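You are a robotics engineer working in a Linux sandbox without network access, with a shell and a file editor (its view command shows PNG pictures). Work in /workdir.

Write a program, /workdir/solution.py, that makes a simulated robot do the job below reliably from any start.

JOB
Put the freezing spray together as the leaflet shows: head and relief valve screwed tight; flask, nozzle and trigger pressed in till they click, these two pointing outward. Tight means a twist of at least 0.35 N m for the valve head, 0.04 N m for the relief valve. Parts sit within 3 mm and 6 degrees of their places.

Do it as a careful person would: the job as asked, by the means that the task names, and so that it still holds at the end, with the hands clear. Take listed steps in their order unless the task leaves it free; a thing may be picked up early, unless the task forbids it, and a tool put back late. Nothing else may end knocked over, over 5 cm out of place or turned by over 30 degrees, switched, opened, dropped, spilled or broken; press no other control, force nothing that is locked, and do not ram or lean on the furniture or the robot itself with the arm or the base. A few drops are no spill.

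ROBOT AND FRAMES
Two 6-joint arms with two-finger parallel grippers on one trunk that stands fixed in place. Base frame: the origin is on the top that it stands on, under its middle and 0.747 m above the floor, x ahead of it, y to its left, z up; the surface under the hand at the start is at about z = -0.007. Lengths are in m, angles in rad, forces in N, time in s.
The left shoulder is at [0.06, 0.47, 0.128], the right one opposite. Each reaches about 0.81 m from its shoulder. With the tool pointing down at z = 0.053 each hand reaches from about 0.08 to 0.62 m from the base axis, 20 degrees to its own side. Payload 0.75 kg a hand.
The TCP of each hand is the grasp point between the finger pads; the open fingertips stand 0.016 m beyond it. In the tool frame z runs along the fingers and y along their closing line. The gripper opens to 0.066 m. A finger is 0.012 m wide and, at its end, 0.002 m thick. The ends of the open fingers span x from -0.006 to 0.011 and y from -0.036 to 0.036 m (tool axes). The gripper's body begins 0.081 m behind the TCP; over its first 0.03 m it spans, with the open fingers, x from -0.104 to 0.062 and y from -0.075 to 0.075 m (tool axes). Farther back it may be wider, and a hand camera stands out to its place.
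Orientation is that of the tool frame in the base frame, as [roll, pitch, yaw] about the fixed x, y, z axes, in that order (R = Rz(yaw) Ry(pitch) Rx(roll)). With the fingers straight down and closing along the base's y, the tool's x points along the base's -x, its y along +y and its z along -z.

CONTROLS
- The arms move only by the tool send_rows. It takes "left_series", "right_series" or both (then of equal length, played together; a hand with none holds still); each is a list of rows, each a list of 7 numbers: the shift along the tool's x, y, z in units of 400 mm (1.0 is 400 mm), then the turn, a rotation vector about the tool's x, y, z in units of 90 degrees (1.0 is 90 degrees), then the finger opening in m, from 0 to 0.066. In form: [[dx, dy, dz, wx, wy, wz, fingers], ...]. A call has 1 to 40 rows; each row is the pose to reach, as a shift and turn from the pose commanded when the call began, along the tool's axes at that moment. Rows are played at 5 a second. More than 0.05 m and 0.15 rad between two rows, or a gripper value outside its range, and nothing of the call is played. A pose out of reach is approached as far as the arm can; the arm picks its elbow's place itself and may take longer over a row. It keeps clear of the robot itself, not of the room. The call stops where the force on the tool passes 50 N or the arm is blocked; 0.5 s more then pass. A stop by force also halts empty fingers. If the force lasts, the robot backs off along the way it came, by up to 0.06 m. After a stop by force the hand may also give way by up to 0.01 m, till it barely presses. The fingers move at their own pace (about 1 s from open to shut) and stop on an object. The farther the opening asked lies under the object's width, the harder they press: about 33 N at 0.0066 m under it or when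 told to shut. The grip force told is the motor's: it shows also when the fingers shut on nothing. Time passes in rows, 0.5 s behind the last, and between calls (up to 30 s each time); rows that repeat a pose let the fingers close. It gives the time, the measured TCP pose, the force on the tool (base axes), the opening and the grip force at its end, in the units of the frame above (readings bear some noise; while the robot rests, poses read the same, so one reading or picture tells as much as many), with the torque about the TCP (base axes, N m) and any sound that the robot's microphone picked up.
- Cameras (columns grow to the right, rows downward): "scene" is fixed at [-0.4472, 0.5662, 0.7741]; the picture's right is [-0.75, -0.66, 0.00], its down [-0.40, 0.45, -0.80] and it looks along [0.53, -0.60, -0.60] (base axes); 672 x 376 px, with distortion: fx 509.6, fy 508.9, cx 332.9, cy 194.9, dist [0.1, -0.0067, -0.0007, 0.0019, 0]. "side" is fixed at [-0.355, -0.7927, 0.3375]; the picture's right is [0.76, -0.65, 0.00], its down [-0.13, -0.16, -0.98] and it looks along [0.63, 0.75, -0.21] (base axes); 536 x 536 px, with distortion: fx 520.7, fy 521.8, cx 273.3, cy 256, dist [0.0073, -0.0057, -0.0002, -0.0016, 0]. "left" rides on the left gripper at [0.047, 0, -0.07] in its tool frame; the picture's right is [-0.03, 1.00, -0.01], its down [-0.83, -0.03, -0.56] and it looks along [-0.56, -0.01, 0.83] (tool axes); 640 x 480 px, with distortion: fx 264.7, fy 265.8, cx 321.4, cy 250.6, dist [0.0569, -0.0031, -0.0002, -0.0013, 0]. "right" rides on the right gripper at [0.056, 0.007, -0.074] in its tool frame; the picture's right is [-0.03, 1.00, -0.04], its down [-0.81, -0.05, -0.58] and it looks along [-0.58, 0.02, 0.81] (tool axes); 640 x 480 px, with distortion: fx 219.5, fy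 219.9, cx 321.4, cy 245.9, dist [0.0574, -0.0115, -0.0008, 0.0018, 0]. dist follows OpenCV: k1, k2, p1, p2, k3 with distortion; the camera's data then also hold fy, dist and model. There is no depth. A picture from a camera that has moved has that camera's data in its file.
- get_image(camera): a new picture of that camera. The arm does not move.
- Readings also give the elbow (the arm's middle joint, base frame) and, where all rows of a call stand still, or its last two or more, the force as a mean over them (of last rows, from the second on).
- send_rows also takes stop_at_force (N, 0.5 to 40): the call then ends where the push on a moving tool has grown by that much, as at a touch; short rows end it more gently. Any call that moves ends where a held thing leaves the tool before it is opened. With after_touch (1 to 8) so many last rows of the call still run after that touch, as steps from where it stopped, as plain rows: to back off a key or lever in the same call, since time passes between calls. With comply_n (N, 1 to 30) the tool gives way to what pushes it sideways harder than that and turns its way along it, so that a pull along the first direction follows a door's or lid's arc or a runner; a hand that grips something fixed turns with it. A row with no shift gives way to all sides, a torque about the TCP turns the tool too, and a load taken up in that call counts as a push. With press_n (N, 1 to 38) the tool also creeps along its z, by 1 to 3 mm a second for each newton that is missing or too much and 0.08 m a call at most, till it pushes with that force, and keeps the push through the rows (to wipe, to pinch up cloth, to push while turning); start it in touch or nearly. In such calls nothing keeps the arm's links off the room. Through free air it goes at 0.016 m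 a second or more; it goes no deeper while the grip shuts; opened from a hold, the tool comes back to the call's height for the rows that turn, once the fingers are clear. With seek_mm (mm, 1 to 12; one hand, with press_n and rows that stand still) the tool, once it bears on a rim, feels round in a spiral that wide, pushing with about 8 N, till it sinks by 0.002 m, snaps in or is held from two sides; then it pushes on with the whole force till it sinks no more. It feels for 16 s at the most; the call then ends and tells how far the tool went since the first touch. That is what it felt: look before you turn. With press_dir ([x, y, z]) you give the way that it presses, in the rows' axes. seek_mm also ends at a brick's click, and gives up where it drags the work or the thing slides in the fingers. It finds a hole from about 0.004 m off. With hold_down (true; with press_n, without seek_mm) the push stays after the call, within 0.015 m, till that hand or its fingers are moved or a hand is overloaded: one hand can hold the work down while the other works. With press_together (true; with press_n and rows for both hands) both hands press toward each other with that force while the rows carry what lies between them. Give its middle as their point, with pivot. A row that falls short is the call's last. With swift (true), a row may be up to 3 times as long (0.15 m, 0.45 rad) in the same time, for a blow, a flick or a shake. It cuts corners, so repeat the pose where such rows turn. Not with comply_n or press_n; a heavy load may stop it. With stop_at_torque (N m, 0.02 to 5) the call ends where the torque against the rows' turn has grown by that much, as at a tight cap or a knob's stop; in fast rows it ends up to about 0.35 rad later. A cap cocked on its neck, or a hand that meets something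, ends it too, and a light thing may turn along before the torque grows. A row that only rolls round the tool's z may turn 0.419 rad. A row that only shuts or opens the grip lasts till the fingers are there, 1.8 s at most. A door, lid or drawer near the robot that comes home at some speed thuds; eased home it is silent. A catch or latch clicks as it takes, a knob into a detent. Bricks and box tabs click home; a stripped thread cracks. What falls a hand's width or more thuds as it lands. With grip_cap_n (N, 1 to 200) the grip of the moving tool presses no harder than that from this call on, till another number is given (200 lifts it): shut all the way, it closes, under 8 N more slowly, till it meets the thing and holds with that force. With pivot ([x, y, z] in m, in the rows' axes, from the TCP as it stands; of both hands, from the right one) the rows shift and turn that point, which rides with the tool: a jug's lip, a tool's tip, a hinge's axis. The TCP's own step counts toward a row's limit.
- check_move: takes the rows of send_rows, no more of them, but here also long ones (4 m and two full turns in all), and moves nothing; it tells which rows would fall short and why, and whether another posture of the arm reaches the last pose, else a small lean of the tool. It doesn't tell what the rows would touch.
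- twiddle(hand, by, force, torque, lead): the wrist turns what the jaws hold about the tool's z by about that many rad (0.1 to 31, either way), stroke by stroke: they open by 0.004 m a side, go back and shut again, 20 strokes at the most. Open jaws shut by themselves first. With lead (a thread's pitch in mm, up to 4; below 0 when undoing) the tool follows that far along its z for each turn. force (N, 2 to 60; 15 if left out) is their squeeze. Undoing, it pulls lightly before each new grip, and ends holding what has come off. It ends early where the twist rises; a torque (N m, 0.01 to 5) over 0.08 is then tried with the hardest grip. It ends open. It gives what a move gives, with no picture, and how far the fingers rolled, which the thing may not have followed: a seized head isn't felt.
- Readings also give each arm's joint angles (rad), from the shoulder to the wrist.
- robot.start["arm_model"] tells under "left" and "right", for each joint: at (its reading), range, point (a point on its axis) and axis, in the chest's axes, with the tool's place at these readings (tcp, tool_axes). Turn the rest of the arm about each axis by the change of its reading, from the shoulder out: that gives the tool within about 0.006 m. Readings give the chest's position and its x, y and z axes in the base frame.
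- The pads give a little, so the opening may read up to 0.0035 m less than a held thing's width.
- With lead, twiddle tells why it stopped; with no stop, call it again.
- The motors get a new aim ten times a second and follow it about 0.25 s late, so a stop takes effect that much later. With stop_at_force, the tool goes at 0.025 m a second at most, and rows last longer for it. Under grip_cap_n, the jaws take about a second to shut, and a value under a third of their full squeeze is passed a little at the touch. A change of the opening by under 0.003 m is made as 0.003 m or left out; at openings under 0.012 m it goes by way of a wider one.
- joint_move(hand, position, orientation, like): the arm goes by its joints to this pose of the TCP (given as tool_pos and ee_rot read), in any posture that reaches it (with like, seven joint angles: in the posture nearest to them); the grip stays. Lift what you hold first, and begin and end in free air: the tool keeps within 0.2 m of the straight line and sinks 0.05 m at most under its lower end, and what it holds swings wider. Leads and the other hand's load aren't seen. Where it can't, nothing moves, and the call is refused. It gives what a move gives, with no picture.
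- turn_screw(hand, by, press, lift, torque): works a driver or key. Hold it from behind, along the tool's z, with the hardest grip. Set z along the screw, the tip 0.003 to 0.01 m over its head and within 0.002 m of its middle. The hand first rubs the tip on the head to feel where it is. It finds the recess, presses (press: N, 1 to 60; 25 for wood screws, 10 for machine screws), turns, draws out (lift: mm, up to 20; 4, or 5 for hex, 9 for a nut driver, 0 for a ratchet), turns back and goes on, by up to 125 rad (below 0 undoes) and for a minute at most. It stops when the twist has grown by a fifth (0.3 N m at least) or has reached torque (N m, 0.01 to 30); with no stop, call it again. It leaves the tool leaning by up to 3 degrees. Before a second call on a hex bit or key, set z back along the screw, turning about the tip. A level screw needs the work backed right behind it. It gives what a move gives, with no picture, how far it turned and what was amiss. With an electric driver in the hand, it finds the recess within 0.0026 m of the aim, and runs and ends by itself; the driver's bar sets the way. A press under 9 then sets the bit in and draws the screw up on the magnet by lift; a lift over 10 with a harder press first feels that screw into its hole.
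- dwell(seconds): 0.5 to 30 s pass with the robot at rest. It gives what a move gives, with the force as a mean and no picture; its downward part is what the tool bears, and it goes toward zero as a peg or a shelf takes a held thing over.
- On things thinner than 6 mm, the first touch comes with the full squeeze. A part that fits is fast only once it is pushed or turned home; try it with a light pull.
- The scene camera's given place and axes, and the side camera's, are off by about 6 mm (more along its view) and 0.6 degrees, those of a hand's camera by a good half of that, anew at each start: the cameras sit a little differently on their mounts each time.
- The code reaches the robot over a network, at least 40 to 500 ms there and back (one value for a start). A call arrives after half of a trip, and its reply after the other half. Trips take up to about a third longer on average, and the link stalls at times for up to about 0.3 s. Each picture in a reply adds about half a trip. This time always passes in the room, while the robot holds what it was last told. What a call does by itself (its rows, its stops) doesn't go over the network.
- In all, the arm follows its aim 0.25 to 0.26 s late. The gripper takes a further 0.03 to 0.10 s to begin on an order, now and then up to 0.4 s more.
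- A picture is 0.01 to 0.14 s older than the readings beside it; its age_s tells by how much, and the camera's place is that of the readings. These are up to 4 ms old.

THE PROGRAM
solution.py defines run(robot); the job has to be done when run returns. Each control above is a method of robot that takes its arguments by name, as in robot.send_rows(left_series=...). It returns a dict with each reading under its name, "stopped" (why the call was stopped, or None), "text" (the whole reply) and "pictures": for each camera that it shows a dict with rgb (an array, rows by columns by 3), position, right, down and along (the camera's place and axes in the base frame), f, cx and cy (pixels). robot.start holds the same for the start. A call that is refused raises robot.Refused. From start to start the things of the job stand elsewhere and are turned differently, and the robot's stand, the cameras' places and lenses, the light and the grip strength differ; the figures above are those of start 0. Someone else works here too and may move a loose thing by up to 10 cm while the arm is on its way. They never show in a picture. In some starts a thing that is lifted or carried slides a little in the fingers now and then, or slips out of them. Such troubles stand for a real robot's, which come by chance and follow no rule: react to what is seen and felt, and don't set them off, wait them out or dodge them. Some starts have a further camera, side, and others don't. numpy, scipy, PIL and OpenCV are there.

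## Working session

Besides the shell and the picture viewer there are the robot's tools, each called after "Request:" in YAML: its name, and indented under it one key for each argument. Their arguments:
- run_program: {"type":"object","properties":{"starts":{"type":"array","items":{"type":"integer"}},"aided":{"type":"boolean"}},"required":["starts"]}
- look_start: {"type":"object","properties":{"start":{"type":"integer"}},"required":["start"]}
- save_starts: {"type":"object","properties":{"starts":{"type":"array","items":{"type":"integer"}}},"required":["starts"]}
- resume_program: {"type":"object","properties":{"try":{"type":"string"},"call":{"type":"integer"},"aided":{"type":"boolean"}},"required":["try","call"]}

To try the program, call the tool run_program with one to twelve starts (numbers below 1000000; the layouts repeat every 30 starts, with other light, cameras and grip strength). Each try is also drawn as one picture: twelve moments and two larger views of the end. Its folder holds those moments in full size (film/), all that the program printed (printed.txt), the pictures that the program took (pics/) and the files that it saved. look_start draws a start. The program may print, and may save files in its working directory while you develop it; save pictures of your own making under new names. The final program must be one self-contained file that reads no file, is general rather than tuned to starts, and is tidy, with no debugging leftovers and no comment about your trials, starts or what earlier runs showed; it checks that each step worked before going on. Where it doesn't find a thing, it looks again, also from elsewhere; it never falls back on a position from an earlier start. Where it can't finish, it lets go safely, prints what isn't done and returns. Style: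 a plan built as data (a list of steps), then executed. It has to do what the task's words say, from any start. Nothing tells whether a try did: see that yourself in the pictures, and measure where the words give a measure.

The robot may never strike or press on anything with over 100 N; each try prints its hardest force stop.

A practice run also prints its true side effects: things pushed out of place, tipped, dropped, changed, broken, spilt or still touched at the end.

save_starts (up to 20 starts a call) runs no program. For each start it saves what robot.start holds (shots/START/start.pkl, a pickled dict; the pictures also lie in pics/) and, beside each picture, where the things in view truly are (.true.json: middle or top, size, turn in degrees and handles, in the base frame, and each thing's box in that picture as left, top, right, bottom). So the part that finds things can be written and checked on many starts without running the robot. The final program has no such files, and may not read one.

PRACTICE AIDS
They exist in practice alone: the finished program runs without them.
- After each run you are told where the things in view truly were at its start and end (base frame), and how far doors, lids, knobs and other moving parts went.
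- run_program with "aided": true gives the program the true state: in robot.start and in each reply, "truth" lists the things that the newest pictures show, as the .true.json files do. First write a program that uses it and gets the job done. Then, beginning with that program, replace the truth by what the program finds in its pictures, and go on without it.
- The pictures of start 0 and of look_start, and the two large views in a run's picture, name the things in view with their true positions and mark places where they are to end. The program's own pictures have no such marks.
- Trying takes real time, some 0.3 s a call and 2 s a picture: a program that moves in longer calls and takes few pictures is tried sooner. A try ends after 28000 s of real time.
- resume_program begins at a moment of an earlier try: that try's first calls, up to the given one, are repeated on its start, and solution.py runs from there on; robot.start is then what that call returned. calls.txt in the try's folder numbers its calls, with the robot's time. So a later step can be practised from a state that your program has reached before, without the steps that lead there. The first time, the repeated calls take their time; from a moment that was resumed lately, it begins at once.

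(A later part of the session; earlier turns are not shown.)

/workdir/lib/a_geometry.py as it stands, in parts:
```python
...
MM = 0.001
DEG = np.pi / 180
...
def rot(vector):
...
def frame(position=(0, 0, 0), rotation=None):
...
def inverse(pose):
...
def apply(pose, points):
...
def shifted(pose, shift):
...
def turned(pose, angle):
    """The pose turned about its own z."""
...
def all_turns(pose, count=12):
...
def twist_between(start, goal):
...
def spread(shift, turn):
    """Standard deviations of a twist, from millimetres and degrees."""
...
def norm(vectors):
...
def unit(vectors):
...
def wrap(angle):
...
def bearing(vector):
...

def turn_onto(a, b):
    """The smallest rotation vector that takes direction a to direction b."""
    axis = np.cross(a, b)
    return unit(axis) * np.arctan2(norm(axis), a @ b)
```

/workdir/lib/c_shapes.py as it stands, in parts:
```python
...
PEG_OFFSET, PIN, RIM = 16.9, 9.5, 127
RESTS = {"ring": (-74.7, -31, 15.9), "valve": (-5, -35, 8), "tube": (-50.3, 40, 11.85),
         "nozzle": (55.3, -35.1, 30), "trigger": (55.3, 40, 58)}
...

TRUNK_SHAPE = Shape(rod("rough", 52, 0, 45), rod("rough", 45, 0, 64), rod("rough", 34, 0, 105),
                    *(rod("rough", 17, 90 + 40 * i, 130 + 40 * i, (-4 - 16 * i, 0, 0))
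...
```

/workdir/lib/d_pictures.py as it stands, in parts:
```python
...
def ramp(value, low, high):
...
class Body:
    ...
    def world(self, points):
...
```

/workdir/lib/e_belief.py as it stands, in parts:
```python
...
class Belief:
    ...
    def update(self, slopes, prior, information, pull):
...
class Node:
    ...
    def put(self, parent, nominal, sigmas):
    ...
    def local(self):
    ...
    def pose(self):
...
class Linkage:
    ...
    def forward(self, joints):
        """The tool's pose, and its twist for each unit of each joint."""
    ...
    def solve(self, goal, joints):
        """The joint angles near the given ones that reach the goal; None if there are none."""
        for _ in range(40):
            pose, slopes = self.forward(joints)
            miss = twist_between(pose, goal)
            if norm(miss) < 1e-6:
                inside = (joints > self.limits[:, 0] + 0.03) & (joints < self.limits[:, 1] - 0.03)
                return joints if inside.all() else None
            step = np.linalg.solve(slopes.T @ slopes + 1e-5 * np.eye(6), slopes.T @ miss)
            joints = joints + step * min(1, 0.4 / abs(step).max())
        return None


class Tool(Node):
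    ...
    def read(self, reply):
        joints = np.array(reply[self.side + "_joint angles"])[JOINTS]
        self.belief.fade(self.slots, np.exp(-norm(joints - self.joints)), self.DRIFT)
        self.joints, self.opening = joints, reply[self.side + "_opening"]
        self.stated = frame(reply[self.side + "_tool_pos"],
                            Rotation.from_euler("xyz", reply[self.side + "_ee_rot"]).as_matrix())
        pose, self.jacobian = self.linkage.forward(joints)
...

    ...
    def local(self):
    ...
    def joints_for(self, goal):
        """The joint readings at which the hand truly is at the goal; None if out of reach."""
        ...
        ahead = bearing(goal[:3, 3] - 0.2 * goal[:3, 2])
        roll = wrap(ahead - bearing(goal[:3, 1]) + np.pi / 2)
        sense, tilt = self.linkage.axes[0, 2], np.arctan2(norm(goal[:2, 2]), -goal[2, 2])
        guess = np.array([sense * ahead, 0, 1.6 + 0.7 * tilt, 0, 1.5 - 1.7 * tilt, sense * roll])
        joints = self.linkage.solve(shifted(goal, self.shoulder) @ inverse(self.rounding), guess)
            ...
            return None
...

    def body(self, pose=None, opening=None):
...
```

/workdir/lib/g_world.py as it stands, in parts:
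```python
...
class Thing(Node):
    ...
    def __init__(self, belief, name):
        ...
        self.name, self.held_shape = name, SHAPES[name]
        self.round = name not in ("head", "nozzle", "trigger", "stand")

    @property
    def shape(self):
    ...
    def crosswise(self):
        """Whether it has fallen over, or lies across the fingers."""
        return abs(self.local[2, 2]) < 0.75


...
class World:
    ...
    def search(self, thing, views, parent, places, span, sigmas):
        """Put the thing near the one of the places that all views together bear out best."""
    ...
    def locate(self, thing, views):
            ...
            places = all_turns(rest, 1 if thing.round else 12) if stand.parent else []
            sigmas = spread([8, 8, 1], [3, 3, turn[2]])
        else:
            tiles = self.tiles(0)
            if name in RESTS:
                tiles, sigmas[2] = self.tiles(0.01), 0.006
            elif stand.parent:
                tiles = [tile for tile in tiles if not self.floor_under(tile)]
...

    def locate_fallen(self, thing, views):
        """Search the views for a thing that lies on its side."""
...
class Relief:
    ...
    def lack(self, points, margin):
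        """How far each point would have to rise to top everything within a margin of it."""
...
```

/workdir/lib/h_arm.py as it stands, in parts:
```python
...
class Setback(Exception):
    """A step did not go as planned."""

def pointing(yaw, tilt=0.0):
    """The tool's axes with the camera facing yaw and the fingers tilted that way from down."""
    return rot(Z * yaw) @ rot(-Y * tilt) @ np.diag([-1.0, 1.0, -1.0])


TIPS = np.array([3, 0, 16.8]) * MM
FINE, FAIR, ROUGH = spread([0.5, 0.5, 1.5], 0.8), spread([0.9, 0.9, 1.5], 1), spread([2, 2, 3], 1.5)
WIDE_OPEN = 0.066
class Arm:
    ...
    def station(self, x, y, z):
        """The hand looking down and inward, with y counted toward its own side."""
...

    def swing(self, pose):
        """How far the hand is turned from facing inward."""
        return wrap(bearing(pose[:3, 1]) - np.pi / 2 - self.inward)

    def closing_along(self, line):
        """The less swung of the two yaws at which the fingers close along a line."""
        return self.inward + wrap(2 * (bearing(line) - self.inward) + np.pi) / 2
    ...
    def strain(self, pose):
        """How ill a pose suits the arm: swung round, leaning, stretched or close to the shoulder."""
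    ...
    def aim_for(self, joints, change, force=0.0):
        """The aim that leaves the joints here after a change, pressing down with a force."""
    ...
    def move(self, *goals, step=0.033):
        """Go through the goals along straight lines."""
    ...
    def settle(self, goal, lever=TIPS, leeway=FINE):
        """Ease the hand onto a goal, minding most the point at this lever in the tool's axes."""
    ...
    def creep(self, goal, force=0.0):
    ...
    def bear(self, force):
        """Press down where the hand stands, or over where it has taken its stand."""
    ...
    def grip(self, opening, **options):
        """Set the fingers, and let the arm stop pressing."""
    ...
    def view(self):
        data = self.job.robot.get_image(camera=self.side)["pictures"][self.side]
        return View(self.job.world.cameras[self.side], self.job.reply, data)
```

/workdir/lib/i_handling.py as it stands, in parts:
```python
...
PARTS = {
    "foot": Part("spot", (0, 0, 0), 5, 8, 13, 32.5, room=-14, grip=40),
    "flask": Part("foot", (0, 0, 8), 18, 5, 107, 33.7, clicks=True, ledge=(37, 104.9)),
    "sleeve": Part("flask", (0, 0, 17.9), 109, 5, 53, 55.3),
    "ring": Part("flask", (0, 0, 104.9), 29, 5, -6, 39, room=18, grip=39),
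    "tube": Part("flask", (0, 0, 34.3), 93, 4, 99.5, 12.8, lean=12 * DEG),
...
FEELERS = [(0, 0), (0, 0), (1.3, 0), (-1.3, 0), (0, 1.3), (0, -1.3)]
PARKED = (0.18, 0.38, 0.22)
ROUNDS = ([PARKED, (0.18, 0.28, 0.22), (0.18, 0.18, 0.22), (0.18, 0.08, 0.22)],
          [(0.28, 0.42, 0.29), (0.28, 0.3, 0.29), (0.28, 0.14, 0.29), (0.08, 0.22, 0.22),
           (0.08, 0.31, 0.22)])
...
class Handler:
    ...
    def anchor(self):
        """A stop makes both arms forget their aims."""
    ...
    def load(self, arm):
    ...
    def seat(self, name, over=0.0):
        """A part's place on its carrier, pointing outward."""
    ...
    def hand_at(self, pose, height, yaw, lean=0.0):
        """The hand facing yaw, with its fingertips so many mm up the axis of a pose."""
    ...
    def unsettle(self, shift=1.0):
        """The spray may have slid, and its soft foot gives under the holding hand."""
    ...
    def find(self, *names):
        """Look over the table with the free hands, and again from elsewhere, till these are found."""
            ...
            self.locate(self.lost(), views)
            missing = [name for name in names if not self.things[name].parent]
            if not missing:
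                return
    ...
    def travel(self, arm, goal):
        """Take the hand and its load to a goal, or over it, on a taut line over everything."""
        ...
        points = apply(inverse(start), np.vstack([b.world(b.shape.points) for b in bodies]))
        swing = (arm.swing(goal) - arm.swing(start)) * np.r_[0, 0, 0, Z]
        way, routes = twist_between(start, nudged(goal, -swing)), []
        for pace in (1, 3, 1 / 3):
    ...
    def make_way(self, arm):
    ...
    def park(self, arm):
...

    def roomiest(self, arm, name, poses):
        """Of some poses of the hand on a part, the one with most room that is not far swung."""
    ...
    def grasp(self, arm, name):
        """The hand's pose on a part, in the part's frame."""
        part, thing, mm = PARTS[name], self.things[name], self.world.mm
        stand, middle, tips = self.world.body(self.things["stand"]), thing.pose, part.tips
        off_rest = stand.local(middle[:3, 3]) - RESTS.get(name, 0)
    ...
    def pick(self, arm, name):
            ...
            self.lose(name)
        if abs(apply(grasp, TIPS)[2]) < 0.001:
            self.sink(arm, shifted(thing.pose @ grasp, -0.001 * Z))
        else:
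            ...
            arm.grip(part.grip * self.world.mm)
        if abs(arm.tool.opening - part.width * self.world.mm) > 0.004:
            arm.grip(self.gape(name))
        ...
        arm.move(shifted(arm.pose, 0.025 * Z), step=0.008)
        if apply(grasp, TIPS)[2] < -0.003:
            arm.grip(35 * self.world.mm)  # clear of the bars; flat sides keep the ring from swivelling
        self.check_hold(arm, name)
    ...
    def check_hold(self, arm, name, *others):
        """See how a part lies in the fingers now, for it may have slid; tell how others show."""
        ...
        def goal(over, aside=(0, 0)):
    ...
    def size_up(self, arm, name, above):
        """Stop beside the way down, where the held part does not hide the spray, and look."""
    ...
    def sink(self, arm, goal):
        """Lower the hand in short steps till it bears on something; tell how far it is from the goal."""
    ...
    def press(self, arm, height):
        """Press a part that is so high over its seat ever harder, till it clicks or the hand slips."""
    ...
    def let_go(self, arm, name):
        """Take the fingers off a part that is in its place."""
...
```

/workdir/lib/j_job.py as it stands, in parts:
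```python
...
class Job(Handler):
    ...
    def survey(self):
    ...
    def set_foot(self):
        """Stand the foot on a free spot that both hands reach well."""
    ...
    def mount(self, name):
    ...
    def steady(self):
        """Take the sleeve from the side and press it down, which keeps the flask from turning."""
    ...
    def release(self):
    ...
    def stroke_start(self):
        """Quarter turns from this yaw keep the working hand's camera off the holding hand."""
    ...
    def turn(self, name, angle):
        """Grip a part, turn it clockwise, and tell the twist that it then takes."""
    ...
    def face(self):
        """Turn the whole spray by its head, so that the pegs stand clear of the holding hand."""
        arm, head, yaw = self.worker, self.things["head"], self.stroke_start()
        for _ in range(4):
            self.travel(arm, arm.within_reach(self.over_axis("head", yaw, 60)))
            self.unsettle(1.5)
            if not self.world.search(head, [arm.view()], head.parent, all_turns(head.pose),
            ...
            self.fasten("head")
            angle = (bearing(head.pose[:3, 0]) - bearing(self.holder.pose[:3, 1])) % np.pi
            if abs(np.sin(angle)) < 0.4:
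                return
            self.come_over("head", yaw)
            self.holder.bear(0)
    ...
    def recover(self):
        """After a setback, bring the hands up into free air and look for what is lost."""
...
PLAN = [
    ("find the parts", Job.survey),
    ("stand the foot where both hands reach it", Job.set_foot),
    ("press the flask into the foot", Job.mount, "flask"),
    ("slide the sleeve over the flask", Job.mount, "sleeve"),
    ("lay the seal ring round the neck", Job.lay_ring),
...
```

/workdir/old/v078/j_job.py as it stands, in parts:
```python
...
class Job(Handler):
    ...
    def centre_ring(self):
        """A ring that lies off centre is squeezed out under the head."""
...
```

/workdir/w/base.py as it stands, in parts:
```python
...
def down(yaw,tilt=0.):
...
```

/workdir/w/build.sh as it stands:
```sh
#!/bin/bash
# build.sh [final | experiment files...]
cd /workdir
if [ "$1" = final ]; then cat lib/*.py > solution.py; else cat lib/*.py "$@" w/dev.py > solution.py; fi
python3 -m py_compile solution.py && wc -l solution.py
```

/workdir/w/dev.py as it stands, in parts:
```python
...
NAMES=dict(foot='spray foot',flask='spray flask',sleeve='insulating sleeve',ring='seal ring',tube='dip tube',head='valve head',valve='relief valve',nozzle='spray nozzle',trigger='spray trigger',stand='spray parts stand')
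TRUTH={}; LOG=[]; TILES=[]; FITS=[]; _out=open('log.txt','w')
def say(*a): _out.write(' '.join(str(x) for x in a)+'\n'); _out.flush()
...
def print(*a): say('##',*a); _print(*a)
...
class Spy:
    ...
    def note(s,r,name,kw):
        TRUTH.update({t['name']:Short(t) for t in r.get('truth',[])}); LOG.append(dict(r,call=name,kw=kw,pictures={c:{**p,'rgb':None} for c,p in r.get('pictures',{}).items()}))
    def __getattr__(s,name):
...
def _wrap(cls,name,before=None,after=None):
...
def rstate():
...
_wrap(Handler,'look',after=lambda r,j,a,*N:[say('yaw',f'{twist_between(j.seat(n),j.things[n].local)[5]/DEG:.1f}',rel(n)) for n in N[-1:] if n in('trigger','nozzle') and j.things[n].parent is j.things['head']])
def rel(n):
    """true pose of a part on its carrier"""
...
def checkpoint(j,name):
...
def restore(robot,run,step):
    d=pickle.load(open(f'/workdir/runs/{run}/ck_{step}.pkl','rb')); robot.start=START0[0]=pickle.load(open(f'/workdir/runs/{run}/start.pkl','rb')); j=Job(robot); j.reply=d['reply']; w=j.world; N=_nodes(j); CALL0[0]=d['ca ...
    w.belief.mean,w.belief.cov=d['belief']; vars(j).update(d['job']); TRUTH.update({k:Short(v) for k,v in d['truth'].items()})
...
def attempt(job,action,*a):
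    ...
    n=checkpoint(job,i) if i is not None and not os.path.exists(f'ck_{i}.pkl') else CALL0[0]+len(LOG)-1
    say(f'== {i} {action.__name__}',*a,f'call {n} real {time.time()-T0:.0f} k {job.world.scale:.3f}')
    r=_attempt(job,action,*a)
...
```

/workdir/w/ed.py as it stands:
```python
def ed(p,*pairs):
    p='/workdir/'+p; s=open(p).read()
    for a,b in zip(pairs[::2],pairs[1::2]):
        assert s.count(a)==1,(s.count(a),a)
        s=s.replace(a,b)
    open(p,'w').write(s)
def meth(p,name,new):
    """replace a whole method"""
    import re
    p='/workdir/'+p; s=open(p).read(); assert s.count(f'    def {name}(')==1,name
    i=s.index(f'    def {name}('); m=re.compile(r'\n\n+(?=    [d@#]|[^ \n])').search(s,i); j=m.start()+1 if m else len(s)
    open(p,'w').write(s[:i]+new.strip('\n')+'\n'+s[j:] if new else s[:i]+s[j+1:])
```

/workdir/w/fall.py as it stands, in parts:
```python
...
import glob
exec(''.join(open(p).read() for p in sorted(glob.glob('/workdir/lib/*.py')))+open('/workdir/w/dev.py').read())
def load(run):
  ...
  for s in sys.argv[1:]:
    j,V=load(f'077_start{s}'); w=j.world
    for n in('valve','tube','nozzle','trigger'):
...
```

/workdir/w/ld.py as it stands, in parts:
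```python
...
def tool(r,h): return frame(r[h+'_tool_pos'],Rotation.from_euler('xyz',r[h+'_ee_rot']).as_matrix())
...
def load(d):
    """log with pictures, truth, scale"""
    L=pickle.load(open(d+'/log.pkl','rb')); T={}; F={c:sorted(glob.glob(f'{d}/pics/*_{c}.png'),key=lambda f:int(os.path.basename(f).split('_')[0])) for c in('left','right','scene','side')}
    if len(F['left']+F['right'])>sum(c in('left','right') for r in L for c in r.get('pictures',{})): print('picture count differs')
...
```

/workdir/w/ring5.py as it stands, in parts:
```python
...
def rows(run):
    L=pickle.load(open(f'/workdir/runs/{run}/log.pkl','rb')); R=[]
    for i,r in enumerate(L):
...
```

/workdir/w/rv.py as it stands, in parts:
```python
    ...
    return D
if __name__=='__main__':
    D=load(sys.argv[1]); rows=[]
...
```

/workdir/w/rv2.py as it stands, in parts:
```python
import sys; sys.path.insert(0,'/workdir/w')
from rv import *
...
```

```bash
cd /workdir && export OMP_NUM_THREADS=1 OPENBLAS_NUM_THREADS=1
cat > w/replay.py <<'E'
# replay(run, step, lib): job restored at a checkpoint with a robot that gives the logged replies
import glob,pickle,sys,os
def replay(run,step,lib='lib'):
    os.makedirs('/tmp/rp',exist_ok=True); os.chdir('/tmp/rp'); [os.remove(f) for f in glob.glob('*.pkl')]
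    G={'__name__':'builtins'}
    for f in sorted(glob.glob(f'/workdir/{lib}/*.py'))+['/workdir/w/dev.py']: exec(compile(open(f).read(),f,'exec'),G)
    d='/workdir/runs/'+run; L=pickle.load(open(d+'/log.pkl','rb')); cv2=G['cv2']
    F={c:sorted(glob.glob(f'{d}/pics/*_{c}.png'),key=lambda f:int(os.path.basename(f).split('_')[0])) for c in('left','right','scene','side')}
    for r in L:
        for c,p in r.get('pictures',{}).items(): p['file']=F[c].pop(0) if F[c] else None
    class R:
        Refused=KeyError; start=L[0]; i=pickle.load(open(f'{d}/ck_{step}.pkl','rb'))['call']
        def __getattr__(s,name):
            def f(**kw):
                s.i+=1; r=L[s.i]; assert r['call']==name,(s.i,name,r['call'])
                return dict(r,pictures={c:dict(p,rgb=cv2.imread(p['file'])[...,::-1]) for c,p in r['pictures'].items()}) if name=='get_image' else r
            return f
    r=R(); return G,G['restore'](G['Spy'](r),run,step),r,L
E
cat > w/t1.py <<'E'
import sys; sys.path.insert(0,'/workdir/w')
from replay import *
G,j,r,L=replay('078_start131',13,'old/v078'); globals().update({k:v for k,v in G.items() if k[0]!='_' and k!='print'})
try: j.mount('nozzle')
except Setback as e:
    tb=e.__traceback__; fr=[]
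    while tb: fr.append(tb.tb_frame); tb=tb.tb_next
    print(r.i,[(f.f_code.co_name,f.f_lineno) for f in fr]); m=fr[-2].f_locals; a=j.worker
    print(a.pose[:3,3]*1000,a.tool.joints/DEG,a.tool.linkage.limits.T/DEG)
    for q in m['aims'][::2]+m['aims'][-1:]: print(q/DEG)
    for g in m['goals']: print('g',g[:3,3]*1000,g[:3,2]*100,round(a.swing(g)/DEG))
E
python3 w/t1.py
```

```text
814 [('<module>', 8), ('mount', 82), ('place', 320), ('size_up', 404), ('travel', 181), ('move', 115), ('joints_for', 73)]
[  42.  -335.   103.7] [ 117.2  -20.7  139.8  -13.4   87.1 -114. ] [[-175. -104.    2. -175. -105. -175.]
 [ 175.   70.  178.  175.  126.  175.]]
[ 110.6  -17.6  134.7  -14.    88.7 -116.7]
[ 100.2  -10.6  124.2  -13.9   92.4 -119.6]
[  92.5   -3.1  112.4  -12.8   97.2 -120.2]
[  86.6    5.    98.9  -10.9  103.5 -118.8]
[  81.9   13.8   83.4   -8.5  111.3 -116.1]
[  78.1   24.1   64.5   -5.4  120.8 -112. ]
[  78.1   24.1   64.5   -5.4  120.8 -112. ]
g [  72.9 -270.1  130.8] [ 29.6 -39.2 -87.1] 130
g [ 103.8 -206.1  156.4] [ 18.  -46.3 -86.8] 118
g [ 134.8 -142.   182. ] [  4.9 -50.2 -86.4] 106
g [165.8 -77.9 207.6] [ -9.  -50.5 -85.9] 94
```

```bash
cd /workdir && export OMP_NUM_THREADS=1 OPENBLAS_NUM_THREADS=1; python3 - <<'E'
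import sys; sys.path.insert(0,'w')
from ed import *
ed('lib/j_job.py','''            angle = (bearing(head.pose[:3, 0]) - bearing(self.holder.pose[:3, 1])) % np.pi
            if abs(np.sin(angle)) < 0.4:
                return
''','''            angle = (bearing(head.pose[:3, 0]) - bearing(self.holder.pose[:3, 1]) + 0.4) % np.pi
            angle = min(angle - 0.4, angle - 0.4 + np.pi,
                        key=lambda turn: turn + arm.strain(turned(head.pose, -turn) @ on_nozzle))
            if angle < 0.4:
                return
''','''self.things["head"], self.stroke_start()
        for _ in range(4):
''','''self.things["head"], self.stroke_start()
        on_nozzle = self.seat("nozzle") @ self.grasp(arm, "nozzle")
        for _ in range(4):
''')
E
cat > w/t1.py <<'E'
import sys; sys.path.insert(0,'/workdir/w')
from replay import *
G,j,r,L=replay('078_start131',0,'old/v078'); globals().update({k:v for k,v in G.items() if k[0]!='_' and k!='print'})
G['_wrap'](World,'lead',after=lambda r,w,t,v,*a: t.name=='nozzle' and r[0]>0 and print('lead',v.n,v.camera.pose[:3,3]*1000,round(r[0],2),r[1][:3,3]*1000,round(bearing(r[1][:3,0])/DEG)))
G['_wrap'](World,'fit',after=lambda f,w,t,v: t.name=='nozzle' and f and f.seen>.2 and print('  fit',v.n,round(f.support,2),round(f.seen,2),round(f.length)))
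try: j.survey()
except Setback as e: print(e)
print(j.things['stand'].pose@np.r_[np.array(RESTS['nozzle'])*j.world.mm,1]*1000)
E
python3 w/t1.py
```

```text
lead 15 [ 179.3 -428.5  284.9] 0.52 [  74.  -296.3   23.5] -113
lead 17 [ 176.7 -328.1  283.5] 0.49 [  77.5 -294.2   23.5] -113
  fit 15 0.57 0.68 197
  fit 17 0.51 0.58 166
lead 35 [ 277.4 -465.   358.6] 0.41 [  67.7 -292.1   23.5] -90
lead 37 [ 275.6 -345.1  357.7] 0.55 [  77.1 -293.3   23.5] -113
lead 43 [  76.8 -356.4  287.2] 0.65 [  79.2 -300.7   23.5] -131
  fit 43 0.63 1.0 300
  fit 37 0.62 0.79 212
  fit 35 0.46 0.72 163
  fit 37 0.58 0.84 226
  fit 35 0.53 0.65 148
  fit 43 0.57 1.0 289
not found: nozzle
[  53.5 -286.5   23.5 1000. ]
```

```bash
cd /workdir && export OMP_NUM_THREADS=1 OPENBLAS_NUM_THREADS=1
python3 - <<'E'
import sys; sys.path.insert(0,'w')
from ed import *
ed('lib/c_shapes.py','''TRUNK_SHAPE =''','''# The stretch by which a part is taken once it has fallen over: its middle, its line, its width.
SIDE_HOLDS = {"flask": ((0, 0, 80), Z, 47.8), "sleeve": ((0, 0, 55), Z, 55.3),
              "tube": ((0, 0, 101.5), Z, 12.8), "head": ((0, 0, 22), Z, 51.2),
              "valve": ((0, 0, 22), Z, 17), "nozzle": ((39, 0, 32.4), X, 5.4),
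              "trigger": ((27.6, 0, -11), rot(-13 * DEG * Y) @ Z, 6.8)}

TRUNK_SHAPE =''')
ed('lib/e_belief.py','''        roll = wrap(ahead - bearing(goal[:3, 1]) + np.pi / 2)
''','','''        guess = np.array(''','''        turn = pointing(ahead, tilt).T @ goal[:3, :3]
        roll = np.arctan2(turn[1, 0] - turn[0, 1], turn[0, 0] + turn[1, 1])
        guess = np.array(''')
P='''def pointing(yaw, tilt=0.0):
    """The tool's axes with the camera facing yaw and the fingers tilted that way from down."""
    return rot(Z * yaw) @ rot(-Y * tilt) @ np.diag([-1.0, 1.0, -1.0])


'''
ed('lib/h_arm.py',P,''); ed('lib/a_geometry.py','def turn_onto',P+'def turn_onto')
ed('lib/g_world.py','''        self.round = name not in ("head", "nozzle", "trigger", "stand")
''','','''        return abs(self.local[2, 2]) < 0.75
''','''        return self.name in SIDE_HOLDS and abs(self.local[2, 2]) < 0.75

    @property
    def round(self):
        """Whether it looks the same however it is turned on its base."""
        return self.name not in ("head", "nozzle", "trigger", "stand") and not self.crosswise
''','''            sigmas = spread([8, 8, 1], [3, 3, turn[2]])
''','''            sigmas = spread([8, 8, 1], [3, 3, turn[2]])
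            if self.search(thing, views, self.table, places, span, sigmas):
                return True
            places = [shifted(place, [x, y, 0]) for place in places
                      for x, y in product((-0.045, 0, 0.045), repeat=2)]
''')
H='lib/i_handling.py'
ed(H,'''            missing = [name for name in names if not self.things[name].parent]
''','''            for name in set(names) & set(self.lost()) & set(SIDE_HOLDS):
                if self.mounted or stations is ROUNDS[-1]:
                    self.world.locate_fallen(self.things[name], views)
                    self.world.read(self.reply)
            missing = [name for name in names if not self.things[name].parent]
''','''        swing = (arm.swing(goal) - arm.swing(start)) * np.r_[0, 0, 0, Z]
''','''        swing = (arm.swing(goal) - arm.swing(start)) * np.r_[0, 0, 0, Z] * (start[2, 2] < -0.7)
''','''        if abs(apply(grasp, TIPS)[2]) < 0.001:
''','''        if name == "ring" and abs(apply(grasp, TIPS)[2]) < 0.001:
''','''        if apply(grasp, TIPS)[2] < -0.003:
''','''        if name == "ring" and apply(grasp, TIPS)[2] < -0.003:
''','''abs(arm.tool.opening - part.width * self.world.mm) > 0.004''','''abs(arm.tool.opening - self.width(name)) > 0.004''',
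'''        stand, middle, tips =''','''        if thing.crosswise:
            return self.side_grasp(arm, name)
        stand, middle, tips =''')
meth(H,'roomiest','''
    def roomiest(self, arm, name, poses, sequel=None):
        """Of some poses of the hand on a part, the one with most room that is not far swung.

        A sequel tells where the hand then has to go from each; it needs room there too.
        """
        relief = self.world.relief(arm.tool, self.things[name])
        hand = arm.tool.body(opening=self.gape(name)).shape.points * MM

        def crowding(pose):
            if arm.tool.joints_for(pose) is None:
                return np.inf
            return sum(ramp(relief.lack(apply(pose, hand), margin), -margin, 0).sum()
                       * (0.004 / margin) ** 2 for margin in (0.004, 0.01, 0.024))

        def cost(pose):
            tried = sum(norm(twist_between(pose, miss) / spread(12, 25)) < 1 for miss in self.misses)
            later = crowding(sequel(pose)) if sequel else 0
            return crowding(pose) + arm.strain(pose) + 3 * tried + later

        return min(poses, key=cost)
''')
meth(H,'gape','''
    def width(self, name):
        width = SIDE_HOLDS[name][2] if self.things[name].crosswise else PARTS[name].width
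        return width * self.world.mm

    def gape(self, name):
        room = 12 if self.things[name].crosswise else PARTS[name].room
        return min(self.width(name) + room * self.world.mm, WIDE_OPEN)

    def side_grasp(self, arm, name):
        """The hand's pose on a fallen part, in the part's frame."""
        (middle, line, width), back = SIDE_HOLDS[name], inverse(self.things[name].pose)
        across, carrier = unit(np.cross(line, back[:3, 2])), self.carrier(name)
        spins = (0,) if name == "trigger" else (-25, 0, 25)
        leans = (16, 28, 38) if name in ("tube", "valve") else (0, 16, 28, 38)
        poses = []
        for way, spin, lean in product((1, -1), spins, leans):
            axes = (rot(spin * DEG * line) @ rot(-lean * DEG * across)
                    @ np.c_[way * line, way * across, np.cross(line, across)])
            tips = (middle + (3.5 + width / 7) * axes[:, 2]) * self.world.mm
            poses.append(inverse(back) @ frame(tips, axes) @ frame(-TIPS))
        return back @ self.roomiest(
            arm, name, poses,
            lambda pose: carrier.pose @ self.perch(arm, name, back @ pose) @ back @ pose)
''')
meth(H,'place','''
    def holding(self, name, seat, over, aside=(0, 0)):
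        """The hand's pose that has the part in it so many mm over a seat on its carrier."""
        place = shifted(seat, np.r_[aside, over] * self.world.mm)
        return self.carrier(name).pose @ place @ inverse(self.things[name].local)

    def place(self, arm, name, yaw=None):
        """Carry the held part over its place and lower it till it bears or clicks."""
        part, seat = PARTS[name], self.seat(name)
        if name not in ("nozzle", "trigger"):
            poses = [self.holding(name, turn, 0) for turn in all_turns(seat, 36)]
            best = (self.roomiest(arm, name, poses) if yaw is None else
                    max(poses, key=lambda pose: pose[:3, 1] @ pointing(yaw)[:, 1]))
            seat = inverse(self.carrier(name).pose) @ best @ self.things[name].local
        self.size_up(arm, name, self.holding(name, seat, part.entry + 14))
        self.hover(arm, name, seat)
        if name == "ring":
            self.drop_ring(arm, seat)
            return
        height = self.lower(arm, name, seat, part.thread)
        if part.clicks:
            self.press(arm, height * self.world.mm)

    def hover(self, arm, name, seat):
        entry = PARTS[name].entry
        self.travel(arm, self.holding(name, seat, entry + 14))
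        self.check_hold(arm, name, *self.mounted)
        arm.settle(self.holding(name, seat, entry + 6), self.things[name].local[:3, 3], ROUGH)
        self.check_hold(arm, name, *self.mounted)

    def lower(self, arm, name, seat, stop):
        """Feel the held part down to so many mm over a seat; tell how high it then is."""
        thing, height = self.things[name], PARTS[name].entry
        for aside in FEELERS:
            arm.settle(self.holding(name, seat, height + 3, aside), thing.local[:3, 3],
                       ROUGH if name == "foot" else FINE)
            height = stop + self.sink(arm, self.holding(name, seat, stop, aside)) / self.world.mm
            if thing.crosswise:  # held so, it tips in the fingers rather than stop the hand
                self.check_hold(arm, name)
                height = (thing.pose - self.carrier(name).pose @ seat)[2, 3] / self.world.mm - 1
            if self.clicked or height < PARTS[name].bears:
                return height
            arm.creep(shifted(arm.pose, 0.004 * Z))
            self.unsettle()
            self.check_hold(arm, name, *self.mounted)
        raise Setback(f"the {name} caught on its way in")

    def drop_ring(self, arm, seat):
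        hand = arm.tool.body(self.holding("ring", seat, 0))
        tips = self.world.body(self.things["flask"]).local(hand.world(hand.shape.points))[:, 2].min()
        arm.settle(self.holding("ring", seat, RIM + 2 - tips), self.things["ring"].local[:3, 3],
                   spread(0.7, 1.5))
        arm.roll(0, 49 * self.world.mm)
        # Should it cling to the fingers, it comes off round the neck.
        arm.move(self.holding("ring", seat, 11), step=0.008)
        arm.roll(0, WIDE_OPEN)

    def perch(self, arm, name, grasp):
        """Where on its carrier a part can be left by a hand that holds it from the side."""
        carrier = self.carrier(name).pose
        outward = bearing(carrier[:3, 3] - arm.tool.shoulder) - bearing(carrier[:3, 0])
        yaw = outward - bearing(grasp[:3, 2])
        seat = self.seat("nozzle" if name == "trigger" and np.cos(yaw) > 0 else name)
        return turned(frame(seat[:3, 3]), yaw)

    def stand_up(self, arm, name):
        """Turn a part that was picked up lying upright, and leave it loosely on its carrier."""
        part, thing = PARTS[name], self.things[name]
        self.size_up(arm, name, self.hand_at(self.things["foot"].pose, 200, arm.inward))
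        self.park(arm)
        self.check_hold(arm, name)
        seat = self.perch(arm, name, inverse(thing.local))
        away = self.holding(name, seat, max(part.entry + 40, 90)) @ frame(-0.02 * Z)
        arm.anchor(arm.joints_for(away))
        try:
            self.check_hold(arm, name, *self.mounted)
            self.hover(arm, name, seat)
            self.lower(arm, name, seat, 8.5 if name in ("nozzle", "trigger") else part.thread)
            self.let_go(arm, name)
            thing.put(thing.parent, shifted(seat, 0.002 * Z), spread([1, 1, 3], [3, 3, 6]))
            arm.move(arm.pose @ frame(-0.04 * Z), step=0.007)
        finally:
            self.travel(arm, away)
            arm.anchor(arm.joints_for(arm.station(*PARKED)))
''')
meth('lib/j_job.py','fetch','''
    def take(self, name):
        """Have a part in the hand on its side of the table."""
        thing = self.things[name]
        usual = None if name == "foot" else self.worker if name in RESTS else self.holder
        arm = max(self.arms, key=lambda arm: (thing.parent is arm.tool,
                                              arm.sign * thing.pose[1, 3] + 0.2 * (arm is usual)))
        if arm is self.steadying:
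            self.release()
        self.make_way(arm)
        if thing.parent is not arm.tool:
            self.pick(arm, name)
        return arm

    def fetch(self, name):
        """Have a part upright in a hand, wherever it has got to."""
        lost = [other for other in (name, "foot") if not self.things[other].parent]
        if lost:
            self.find(*lost)
        if self.things[name].crosswise:
            self.stand_up(self.take(name), name)
        if "head" in self.mounted and not self.steadying:
            self.steady()
        return self.take(name)
''')
ed('w/dev.py',"def rel(n):","""_wrap(Job,'ring_bulge',after=lambda r,j,s:say('bulge',f'{r:.2f}',rstate()))
_wrap(Handler,'stand_up',after=lambda r,j,a,n:say('stood',rel(n)))
def rel(n):""")
E
cat > w/t1.py <<'E'
import sys; sys.path.insert(0,'/workdir/w')
from replay import *
import time
for s in (7,16,22,17,23):
    run=f'077_start{s}'; G,j,r,L=replay(run,'x'); globals().update({k:v for k,v in G.items() if k[0]!='_' and k not in('print','run')})
    print(run,j.mounted,j.things['foot'].pose[:2,3]*1000,*[TRUTH[NAMES[n]] for n in('tube','valve','trigger','nozzle')])
E
python3 w/t1.py | sed -E 's/ z\[[^>]*>//g'; grep -E "^== (5|6|13) " runs/078_start141/log.txt runs/078_start131/log.txt runs/078_start130/log.txt| cut -c1-80 | head -12; grep "tube <\|<tube" runs/078_start141/log.txt | head -3 | cut -c1-120
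```

```text
077_start7 [] [ 152.2 -104.7] <tube [0.094, 0.063, 0.057] y171.0 t0 <valve [0.145, 0.094, 0.019] y-96.0 t0 <trigger [0.103, 0.119, 0.01] y-155.0 t90 <nozzle [0.144, 0.164, 0.01] y65.0 t90
077_start16 [] [129.1 108.1] <tube [0.183, -0.075, 0.014] y56.0 t89 <valve [0.185, -0.051, 0.023] y37.0 t131 <trigger [0.176, -0.111, 0.014] y69.0 t90 <nozzle [0.119, -0.17, 0.006] y-128.0 t79
077_start22 [] [117.4  33.3] <tube [0.2, -0.135, 0.013] y-32.0 t86 <valve [0.171, -0.063, 0.008] y-136.0 t0 <trigger [0.21, -0.178, 0.007] y106.0 t90 <nozzle [0.1, -0.2, -0.001] y-64.0 t90
077_start17 [] [166.6  31.4] <tube [0.293, -0.054, 0.008] y155.0 t89 <valve [0.295, -0.24, 0.017] y-115.0 t0 <trigger [0.255, -0.171, 0.01] y117.0 t52 <nozzle [0.205, -0.248, 0.003] y-65.0 t112
077_start23 [] [193.4  99.1] <tube [0.413, -0.138, 0.003] y18.0 t84 <valve [0.136, -0.098, 0.015] y176.0 t0 <trigger [0.197, -0.157, 0.007] y42.0 t90 <nozzle [0.129, -0.206, 0.002] y146.0 t90
runs/078_start141/log.txt:== 5 centre_ring call 172 real 538 k 0.915
runs/078_start141/log.txt:== 6 mount tube call 369 real 1248 k 0.917
runs/078_start141/log.txt:== 6 mount tube call 376 real 1259 k 0.917
runs/078_start141/log.txt:== 6 mount tube call 420 real 1317 k 0.917
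runs/078_start141/log.txt:== 6 mount tube call 464 real 1375 k 0.917
runs/078_start131/log.txt:== 5 centre_ring call 299 real 699 k 0.953
runs/078_start131/log.txt:== 6 mount tube call 352 real 893 k 0.952
runs/078_start131/log.txt:== 13 mount nozzle call 797 real 3666 k 0.953
runs/078_start131/log.txt:== 13 mount nozzle call 816 real 3757 k 0.953
runs/078_start131/log.txt:== 13 mount nozzle call 818 real 3799 k 0.953
runs/078_start131/log.txt:== 13 mount nozzle call 820 real 3809 k 0.953
runs/078_start130/log.txt:== 5 centre_ring call 197 real 546 k 0.967
search tube 8 True [213.6 -36.3   4.9] -58 <tube [0.212, -0.038, 0.056] y22.0 t5 z[0.006, 0.106]>
search tube 1 False [213.6 -38.9   4.7] -58 <tube [0.197, 0.006, 0.01] y4.0 t89 z[-0.01, 0.031]>
search tube 1 False [213.6 -38.9   9.7] -58 <tube [0.197, 0.006, 0.01] y4.0 t89 z[-0.01, 0.031]>
```

```bash
cd /workdir && export OMP_NUM_THREADS=1 OPENBLAS_NUM_THREADS=1; cat w/x3.py; cat > w/dry.py <<'E'
import sys; sys.path.insert(0,'/workdir/w')
from replay import *
import traceback
def dry(run,step):
    G,j,r,L=replay(run,step); globals().update({k:v for k,v in G.items() if k[0]!='_' and k not in('print','run')})
    def call(control,**kw):
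        for a in j.arms:
            if kw.get('hand')==a.side: q=a.aim
            elif a.side+'_series' in kw:
                q=a.aim; P=a.tool.linkage.forward(q)[0]
                for row in kw[a.side+'_series']:
                    q=a.tool.linkage.solve(P@frame(np.array(row[:3])*.4,rot(np.array(row[3:6])*np.pi/2)),q); assert q is not None
            else: continue
            q=2*q-a.aim_for(q,q-a.aim); P=a.tool.linkage.forward(q)[0]; j.reply=dict(j.reply); j.n+=1
            j.reply.update({a.side+'_joint angles':np.insert(q,2,0),a.side+'_tool_pos':P[:3,3],a.side+'_ee_rot':Rotation.from_matrix(P[:3,:3]).as_euler('xyz'),a.side+'_opening':a.fingers or j.width(j.cur),'stopped':None,'text':''})
        j.world.read(j.reply); return j.reply
    j.n=0; j.call=call; j.look=lambda a,*N:dict.fromkeys(N,.4); j.check_hold=lambda a,n,*N:dict.fromkeys(N,.4); j.review=lambda *a:True
    return j
if __name__=='__main__':
  import numpy; rng=numpy.random.default_rng(0)
  for name,step in(('tube',6),('trigger',12),('nozzle',13),('valve',10)):
    for k in range(4):
        j=dry('078_start138',step); t=j.things[name]; j.cur=name; a=j.worker
        t.put(j.world.table,frame([rng.uniform(.22,.3),rng.uniform(-.25,0),.008],rot(Z*rng.uniform(0,7))@rot(X*(-1)**k*np.pi/2)),spread(1,1))
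        g=j.grasp(a,name); P=j.carrier(name).pose@j.perch(a,name,g)@g; q=a.tool.joints_for(P)
        print(name,'z',g[:3,2]*100,'tips',apply(t.pose@g,TIPS)[2].round(4),f'swing {a.swing(t.pose@g)/DEG:.0f} perch x',P[:3,0]*100,f'z {P[2,2]:.2f}',None if q is None else q/DEG,end=' ')
        try: j.fetch(name); print('ok',j.n)
        except Exception as e: print('FAIL',j.n,[f'{f.name}:{f.lineno}' for f in traceback.extract_tb(e.__traceback__)][1:],e)
E
python3 w/dry.py
```

```text
def run(robot):
    j=Job(robot); j.survey(); arm=j.worker; rng=np.random.default_rng(int(abs(j.things['stand'].pose[0,3])*1e5))
    stand=j.world.body(j.things['stand']); tip=norm((stand.local(j.things['trigger'].pose[:3,3])-RESTS['trigger'])[:2])>7.5
    for n in ('tube','nozzle','valve','trigger'):
        if n=='trigger' and TRUTH['spray trigger']['tilt']>20: continue
        try:
            j.pick(arm,n); arm.move(shifted(arm.pose,(.085 if n=='tube' else .02)*Z),step=.02)
            d=unit([.13,0,0]-arm.pose[:3,3]*[1,1,0])*rng.uniform(.025,.09); j.travel(arm,shifted(arm.pose,d)); arm.grip(WIDE_OPEN)
        except Setback as s: print(n,s)
        j.things[n].parent=None; j.recover()
    views=[]
    for stations in ROUNDS:
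        for a in j.arms:
            j.make_way(a); a.fingers=WIDE_OPEN
            for s in stations:
                j.travel(a,a.station(*s)); views.append((a.side,{k:v for k,v in j.reply.items() if k!='pictures'},robot.get_image(camera=a.side)['pictures'][a.side]))
    j.make_way(None); pickle.dump(views,open('views.pkl','wb'))
    for n in ('tube','nozzle','valve','trigger'): j.things[n].parent=None
    print('ck',checkpoint(j,'x'),*[TRUTH[NAMES[n]]['tilt'] for n in ('tube','nozzle','valve','trigger')])
tube z [ -0.  -78.8 -61.6] tips -0.0009 swing -164 perch x [-10.3 -60.6 -78.9] z -0.61 [ 80.6  -1.7 124.9   0.4   3.8  -2.8] ok 67
tube z [ 40.6  87.1 -27.6] tips -0.0014 swing 6 perch x [ -4.6 -27.  -96.2] z -0.27 [ 80.6   2.6 137.9  -1.5 -35.4  -1. ] ok 68
tube z [  0.  -88.3 -46.9] tips -0.0014 swing 38 perch x [ -7.9 -46.1 -88.4] z -0.47 [ 80.6  -1.2 131.7  -1.8 -13.5  -0.6] FAIL 47 ['fetch:86', 'f:58', 'stand_up:423', 'lower:382', 'f:58', 'sink:464', 'creep:145', 'send:90', 'call:12'] 
tube z [ 40.6  87.1 -27.6] tips -0.0014 swing 1 perch x [ -4.6 -27.  -96.2] z -0.27 [ 80.6   2.6 137.9  -1.5 -35.4  -1. ] ok 76
trigger z [  6.2 -96.1 -26.9] tips -0.001 swing 100 perch x [-27.4 -22.  -93.6] z -0.27 [ 89.5   1.6 139.4  13.  -36.5   3.2] ok 46
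trigger z [ 10.6  88.3 -45.7] tips -0.0007 swing -130 perch x [ 17.5 -48.  -86. ] z -0.46 [ 72.7  -0.4 131.1 -30.5 -15.5   9. ] ok 59
trigger z [  6.2 -96.1 -26.9] tips -0.001 swing 178 perch x [-27.4 -22.  -93.6] z -0.27 [ 89.5   1.6 139.4  13.  -36.5   3.2] FAIL 0 ['fetch:86', 'take:77', 'f:58', 'pick:283', 'travel:188', 'move:113', 'joints_for:71'] the right arm does not reach
trigger z [  6.2  96.1 -26.9] tips -0.001 swing -87 perch x [ 18.6 -29.8 -93.6] z -0.27 [ 72.2   3.2 137.2 -15.8 -35.9  -5. ] ok 49
nozzle z [-61.6 -71.4 -33.3] tips 0.0001 swing -50 perch x [96.2 -7.1 26.4] z -0.33 [  84.5   -9.6  139.     9.   -21.  -115.7] FAIL 17 ['fetch:86', 'f:58', 'stand_up:428', 'travel:188', 'move:113', 'joints_for:71'] the right arm does not reach
nozzle z [  0. 100.  -0.] tips -0.001 swing -9 perch x [ 98.6 -16.8   0.3] z 0.00 [ 70.    5.2 140.2 -14.2 -56.9 -84. ] ok 53
nozzle z [-61.6 -71.4 -33.3] tips 0.0001 swing -36 perch x [96.2 -7.1 26.4] z -0.33 [  84.5   -9.6  139.     9.   -21.  -115.7] FAIL 13 ['fetch:86', 'take:77', 'f:58', 'pick:309'] the fingers missed the nozzle
nozzle z [  0. 100.  -0.] tips -0.001 swing -146 perch x [ 98.6 -16.8   0.3] z 0.00 [ 70.    5.2 140.2 -14.2 -56.9 -84. ] ok 60
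valve z [ -0.  -88.3 -46.9] tips -0.0019 swing -165 perch x [ -7.8 -45.7 -88.6] z -0.46 [ 80.5  -5.2 129.5  -1.6  -7.4  -0.8] FAIL 14 ['fetch:86', 'take:77', 'f:58', 'pick:309'] the fingers missed the valve
valve z [  0.   96.1 -27.6] tips -0.0024 swing 129 perch x [ -4.5 -26.6 -96.3] z -0.27 [ 80.6  -2.4 136.3  -1.3 -28.9  -1.1] ok 52
valve z [ -0.  -88.3 -46.9] tips -0.0019 swing -23 perch x [ -7.8 -45.7 -88.6] z -0.46 [ 80.5  -5.2 129.5  -1.6  -7.4  -0.8] FAIL 20 ['fetch:86', 'f:58', 'stand_up:422', 'hover:371', 'travel:188', 'move:113', 'joints_for:71'] the right arm does not reach
valve z [  0.   88.3 -46.9] tips -0.0019 swing -110 perch x [ -7.8 -45.7 -88.6] z -0.46 [ 80.5  -5.2 129.5  -1.6  -7.4  -0.8] FAIL 20 ['fetch:86', 'f:58', 'stand_up:422', 'hover:371', 'travel:188', 'move:116', 'send:90', 'call:12'] 
```

```bash
cd /workdir && export OMP_NUM_THREADS=1 OPENBLAS_NUM_THREADS=1; python3 - <<'E'
import sys; sys.path.insert(0,'w')
from ed import *
H='lib/i_handling.py'
ed(H,'''(-25, 0, 25)
        leans = (16, 28, 38) if name in ("tube", "valve") else (0, 16, 28, 38)
''','''(-20, 0, 20)
        leans = (16,) if name == "tube" else (-12, 0, 16)
''','''        yaw = outward - bearing(grasp[:3, 2])
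''','''        yaw = outward - arm.sign * 18 * DEG - bearing(grasp[:3, 2])  # askew, the wrist stays bent
''','''                self.check_hold(arm, name)
                height = (thing''','''                self.check_hold(arm, name, *self.mounted)
                height = (thing''')
meth('lib/h_arm.py','swing','''
    def swing(self, pose):
        """How far the hand is turned from facing inward, the way round that the wrist can."""
        ahead = bearing(apply(pose, -0.2 * Z) - self.tool.shoulder)
        return wrap(ahead - self.inward) + wrap(bearing(pose[:3, 1]) - np.pi / 2 - ahead)
''')
E
sed -i "s/for k in range(4):/for k in range(8):/; s/'z',g\[:3,2\]\*100,'tips',apply(t.pose@g,TIPS)\[2\].round(4),//; s/perch x',P\[:3,0\]\*100,f'z {P\[2,2\]:.2f}'/'/" w/dry.py; python3 w/dry.py | sed -E 's/ +/ /g; s/\.[0-9]*//g' | paste - - | cut -c1-250
```

```text
tube swing -164 [ 67 5 134 -48 -42 28] ok 66	tube swing 6 [ 67 5 134 -48 -42 28] FAIL 21 ['fetch:86', 'take:77', 'f:58', 'pick:309'] the fingers missed the tube
tube swing 38 [ 67 5 134 -48 -42 28] ok 77	tube swing -179 None FAIL 25 ['fetch:86', 'f:58', 'stand_up:419', 'joints_for:72'] the right arm does not reach
tube swing 113 [ 67 5 134 -48 -42 28] ok 67	tube swing -143 [ 67 5 134 -48 -42 28] ok 66
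tube swing -169 [ 67 5 134 -48 -42 28] ok 67	tube swing -100 [ 67 5 134 -48 -42 28] ok 67
trigger swing 27 [ 75 2 140 -36 -41 -146] ok 46	trigger swing -86 [ 61 7 130 -57 -45 20] ok 46
trigger swing 41 [ 75 2 140 -36 -41 -146] ok 46	trigger swing 137 [ 61 7 130 -57 -45 20] ok 48
trigger swing 2 [ 75 2 140 -36 -41 -146] ok 46	trigger swing 142 [ 61 7 130 -57 -45 20] ok 48
trigger swing -36 [ 75 1 139 -37 -40 35] ok 46	trigger swing -97 [ 61 7 130 -57 -45 20] ok 46
nozzle swing -134 [ 71 -7 136 -59 -31 -53] FAIL 13 ['fetch:86', 'take:77', 'f:58', 'pick:309'] the fingers missed the nozzle	nozzle swing -67 [ 56 9 133 -49 -64 115] ok 51
nozzle swing 91 [ 69 3 142 -34 -61 -73] ok 52	nozzle swing -69 [ 57 10 131 -49 -63 115] ok 51
nozzle swing -54 [ 71 -7 136 -59 -31 -53] ok 49	nozzle swing -0 [ 58 10 132 -48 -62 -65 ] ok 51
nozzle swing 56 [ 73 -4 132 -58 -29 -43 ] ok 59	nozzle swing -78 [ 57 10 131 -49 -63 115] ok 59
valve swing 20 [ 67 18 137 -32 -81 11] ok 54	valve swing 39 [ 67 18 137 -32 -81 11] ok 53
valve swing 124 [ 67 0 132 -54 -38 35] ok 52	valve swing -45 [ 67 0 132 -54 -38 35] ok 51
valve swing 105 [ 66 9 137 -37 -62 17] ok 49	valve swing -68 [ 67 0 132 -54 -38 35] ok 51
valve swing -174 [ 67 0 132 -54 -38 35] ok 52	valve swing 24 [ 67 0 132 -54 -38 35] ok 61
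```

```bash
cd /workdir && export OMP_NUM_THREADS=1 OPENBLAS_NUM_THREADS=1; python3 - <<'E'
import sys; sys.path.insert(0,'w')
from ed import *
ed('lib/e_belief.py','joints = joints + step * min(1, 0.4 / abs(step).max())','joints = wrap(joints + step * min(1, 0.4 / abs(step).max()))')
E
cat > w/x5.py <<'E'

def drop(j,n):
    """dev only: let a part fall, to practise the recovery"""
    arm=j.worker; t=j.things[n]; rng=np.random.default_rng(int(abs(j.things['stand'].pose[0,3])*1e7))
    if not t.parent or t.crosswise or norm((j.world.body(j.things['stand']).local(t.pose[:3,3])-RESTS[n])[:2])>(9 if n=='nozzle' else 99) or rng.random()>(1 if n=='nozzle' else .3): return
    try:
        j.pick(arm,n); arm.move(shifted(arm.pose,.02*Z),step=.02)
        j.travel(arm,shifted(arm.pose,[rng.uniform(-.04,.04),rng.uniform(-.04,.04),0])); arm.grip(WIDE_OPEN)
    except Setback as s: say(n,s)
    t.parent=None; j.recover(); print('dropped',n,TRUTH[NAMES[n]]['tilt'])
PLAN.insert(13,('drop',drop,'nozzle')); PLAN.insert(10,('drop',drop,'valve'))
E
w/build.sh w/x5.py; python3 - <<'E'
import sys; sys.path.insert(0,'/workdir/w')
import dry as D
for step,name,f in((1,'foot',lambda j:j.set_foot()),(2,'flask',lambda j:j.place(j.fetch('flask'),'flask')),(4,'ring',lambda j:j.place(j.fetch('ring'),'ring')),(8,'sleeve',lambda j:(j.steady(),j.holder.bear(12),j.release()))):
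    j=D.dry('078_start134',step); j.cur=name
    try: f(j); print('ok',j.n,j.spot.pose[:2,3]*1000)
    except D.Setback as e: print(e,j.spot.pose[:2,3]*1000)
E
```

```text
2296 solution.py
the fingers missed the foot [155.  10.]
ok 35 [125. -10.]
ok 23 [125. -10.]
ok 17 [125. -10.]
```

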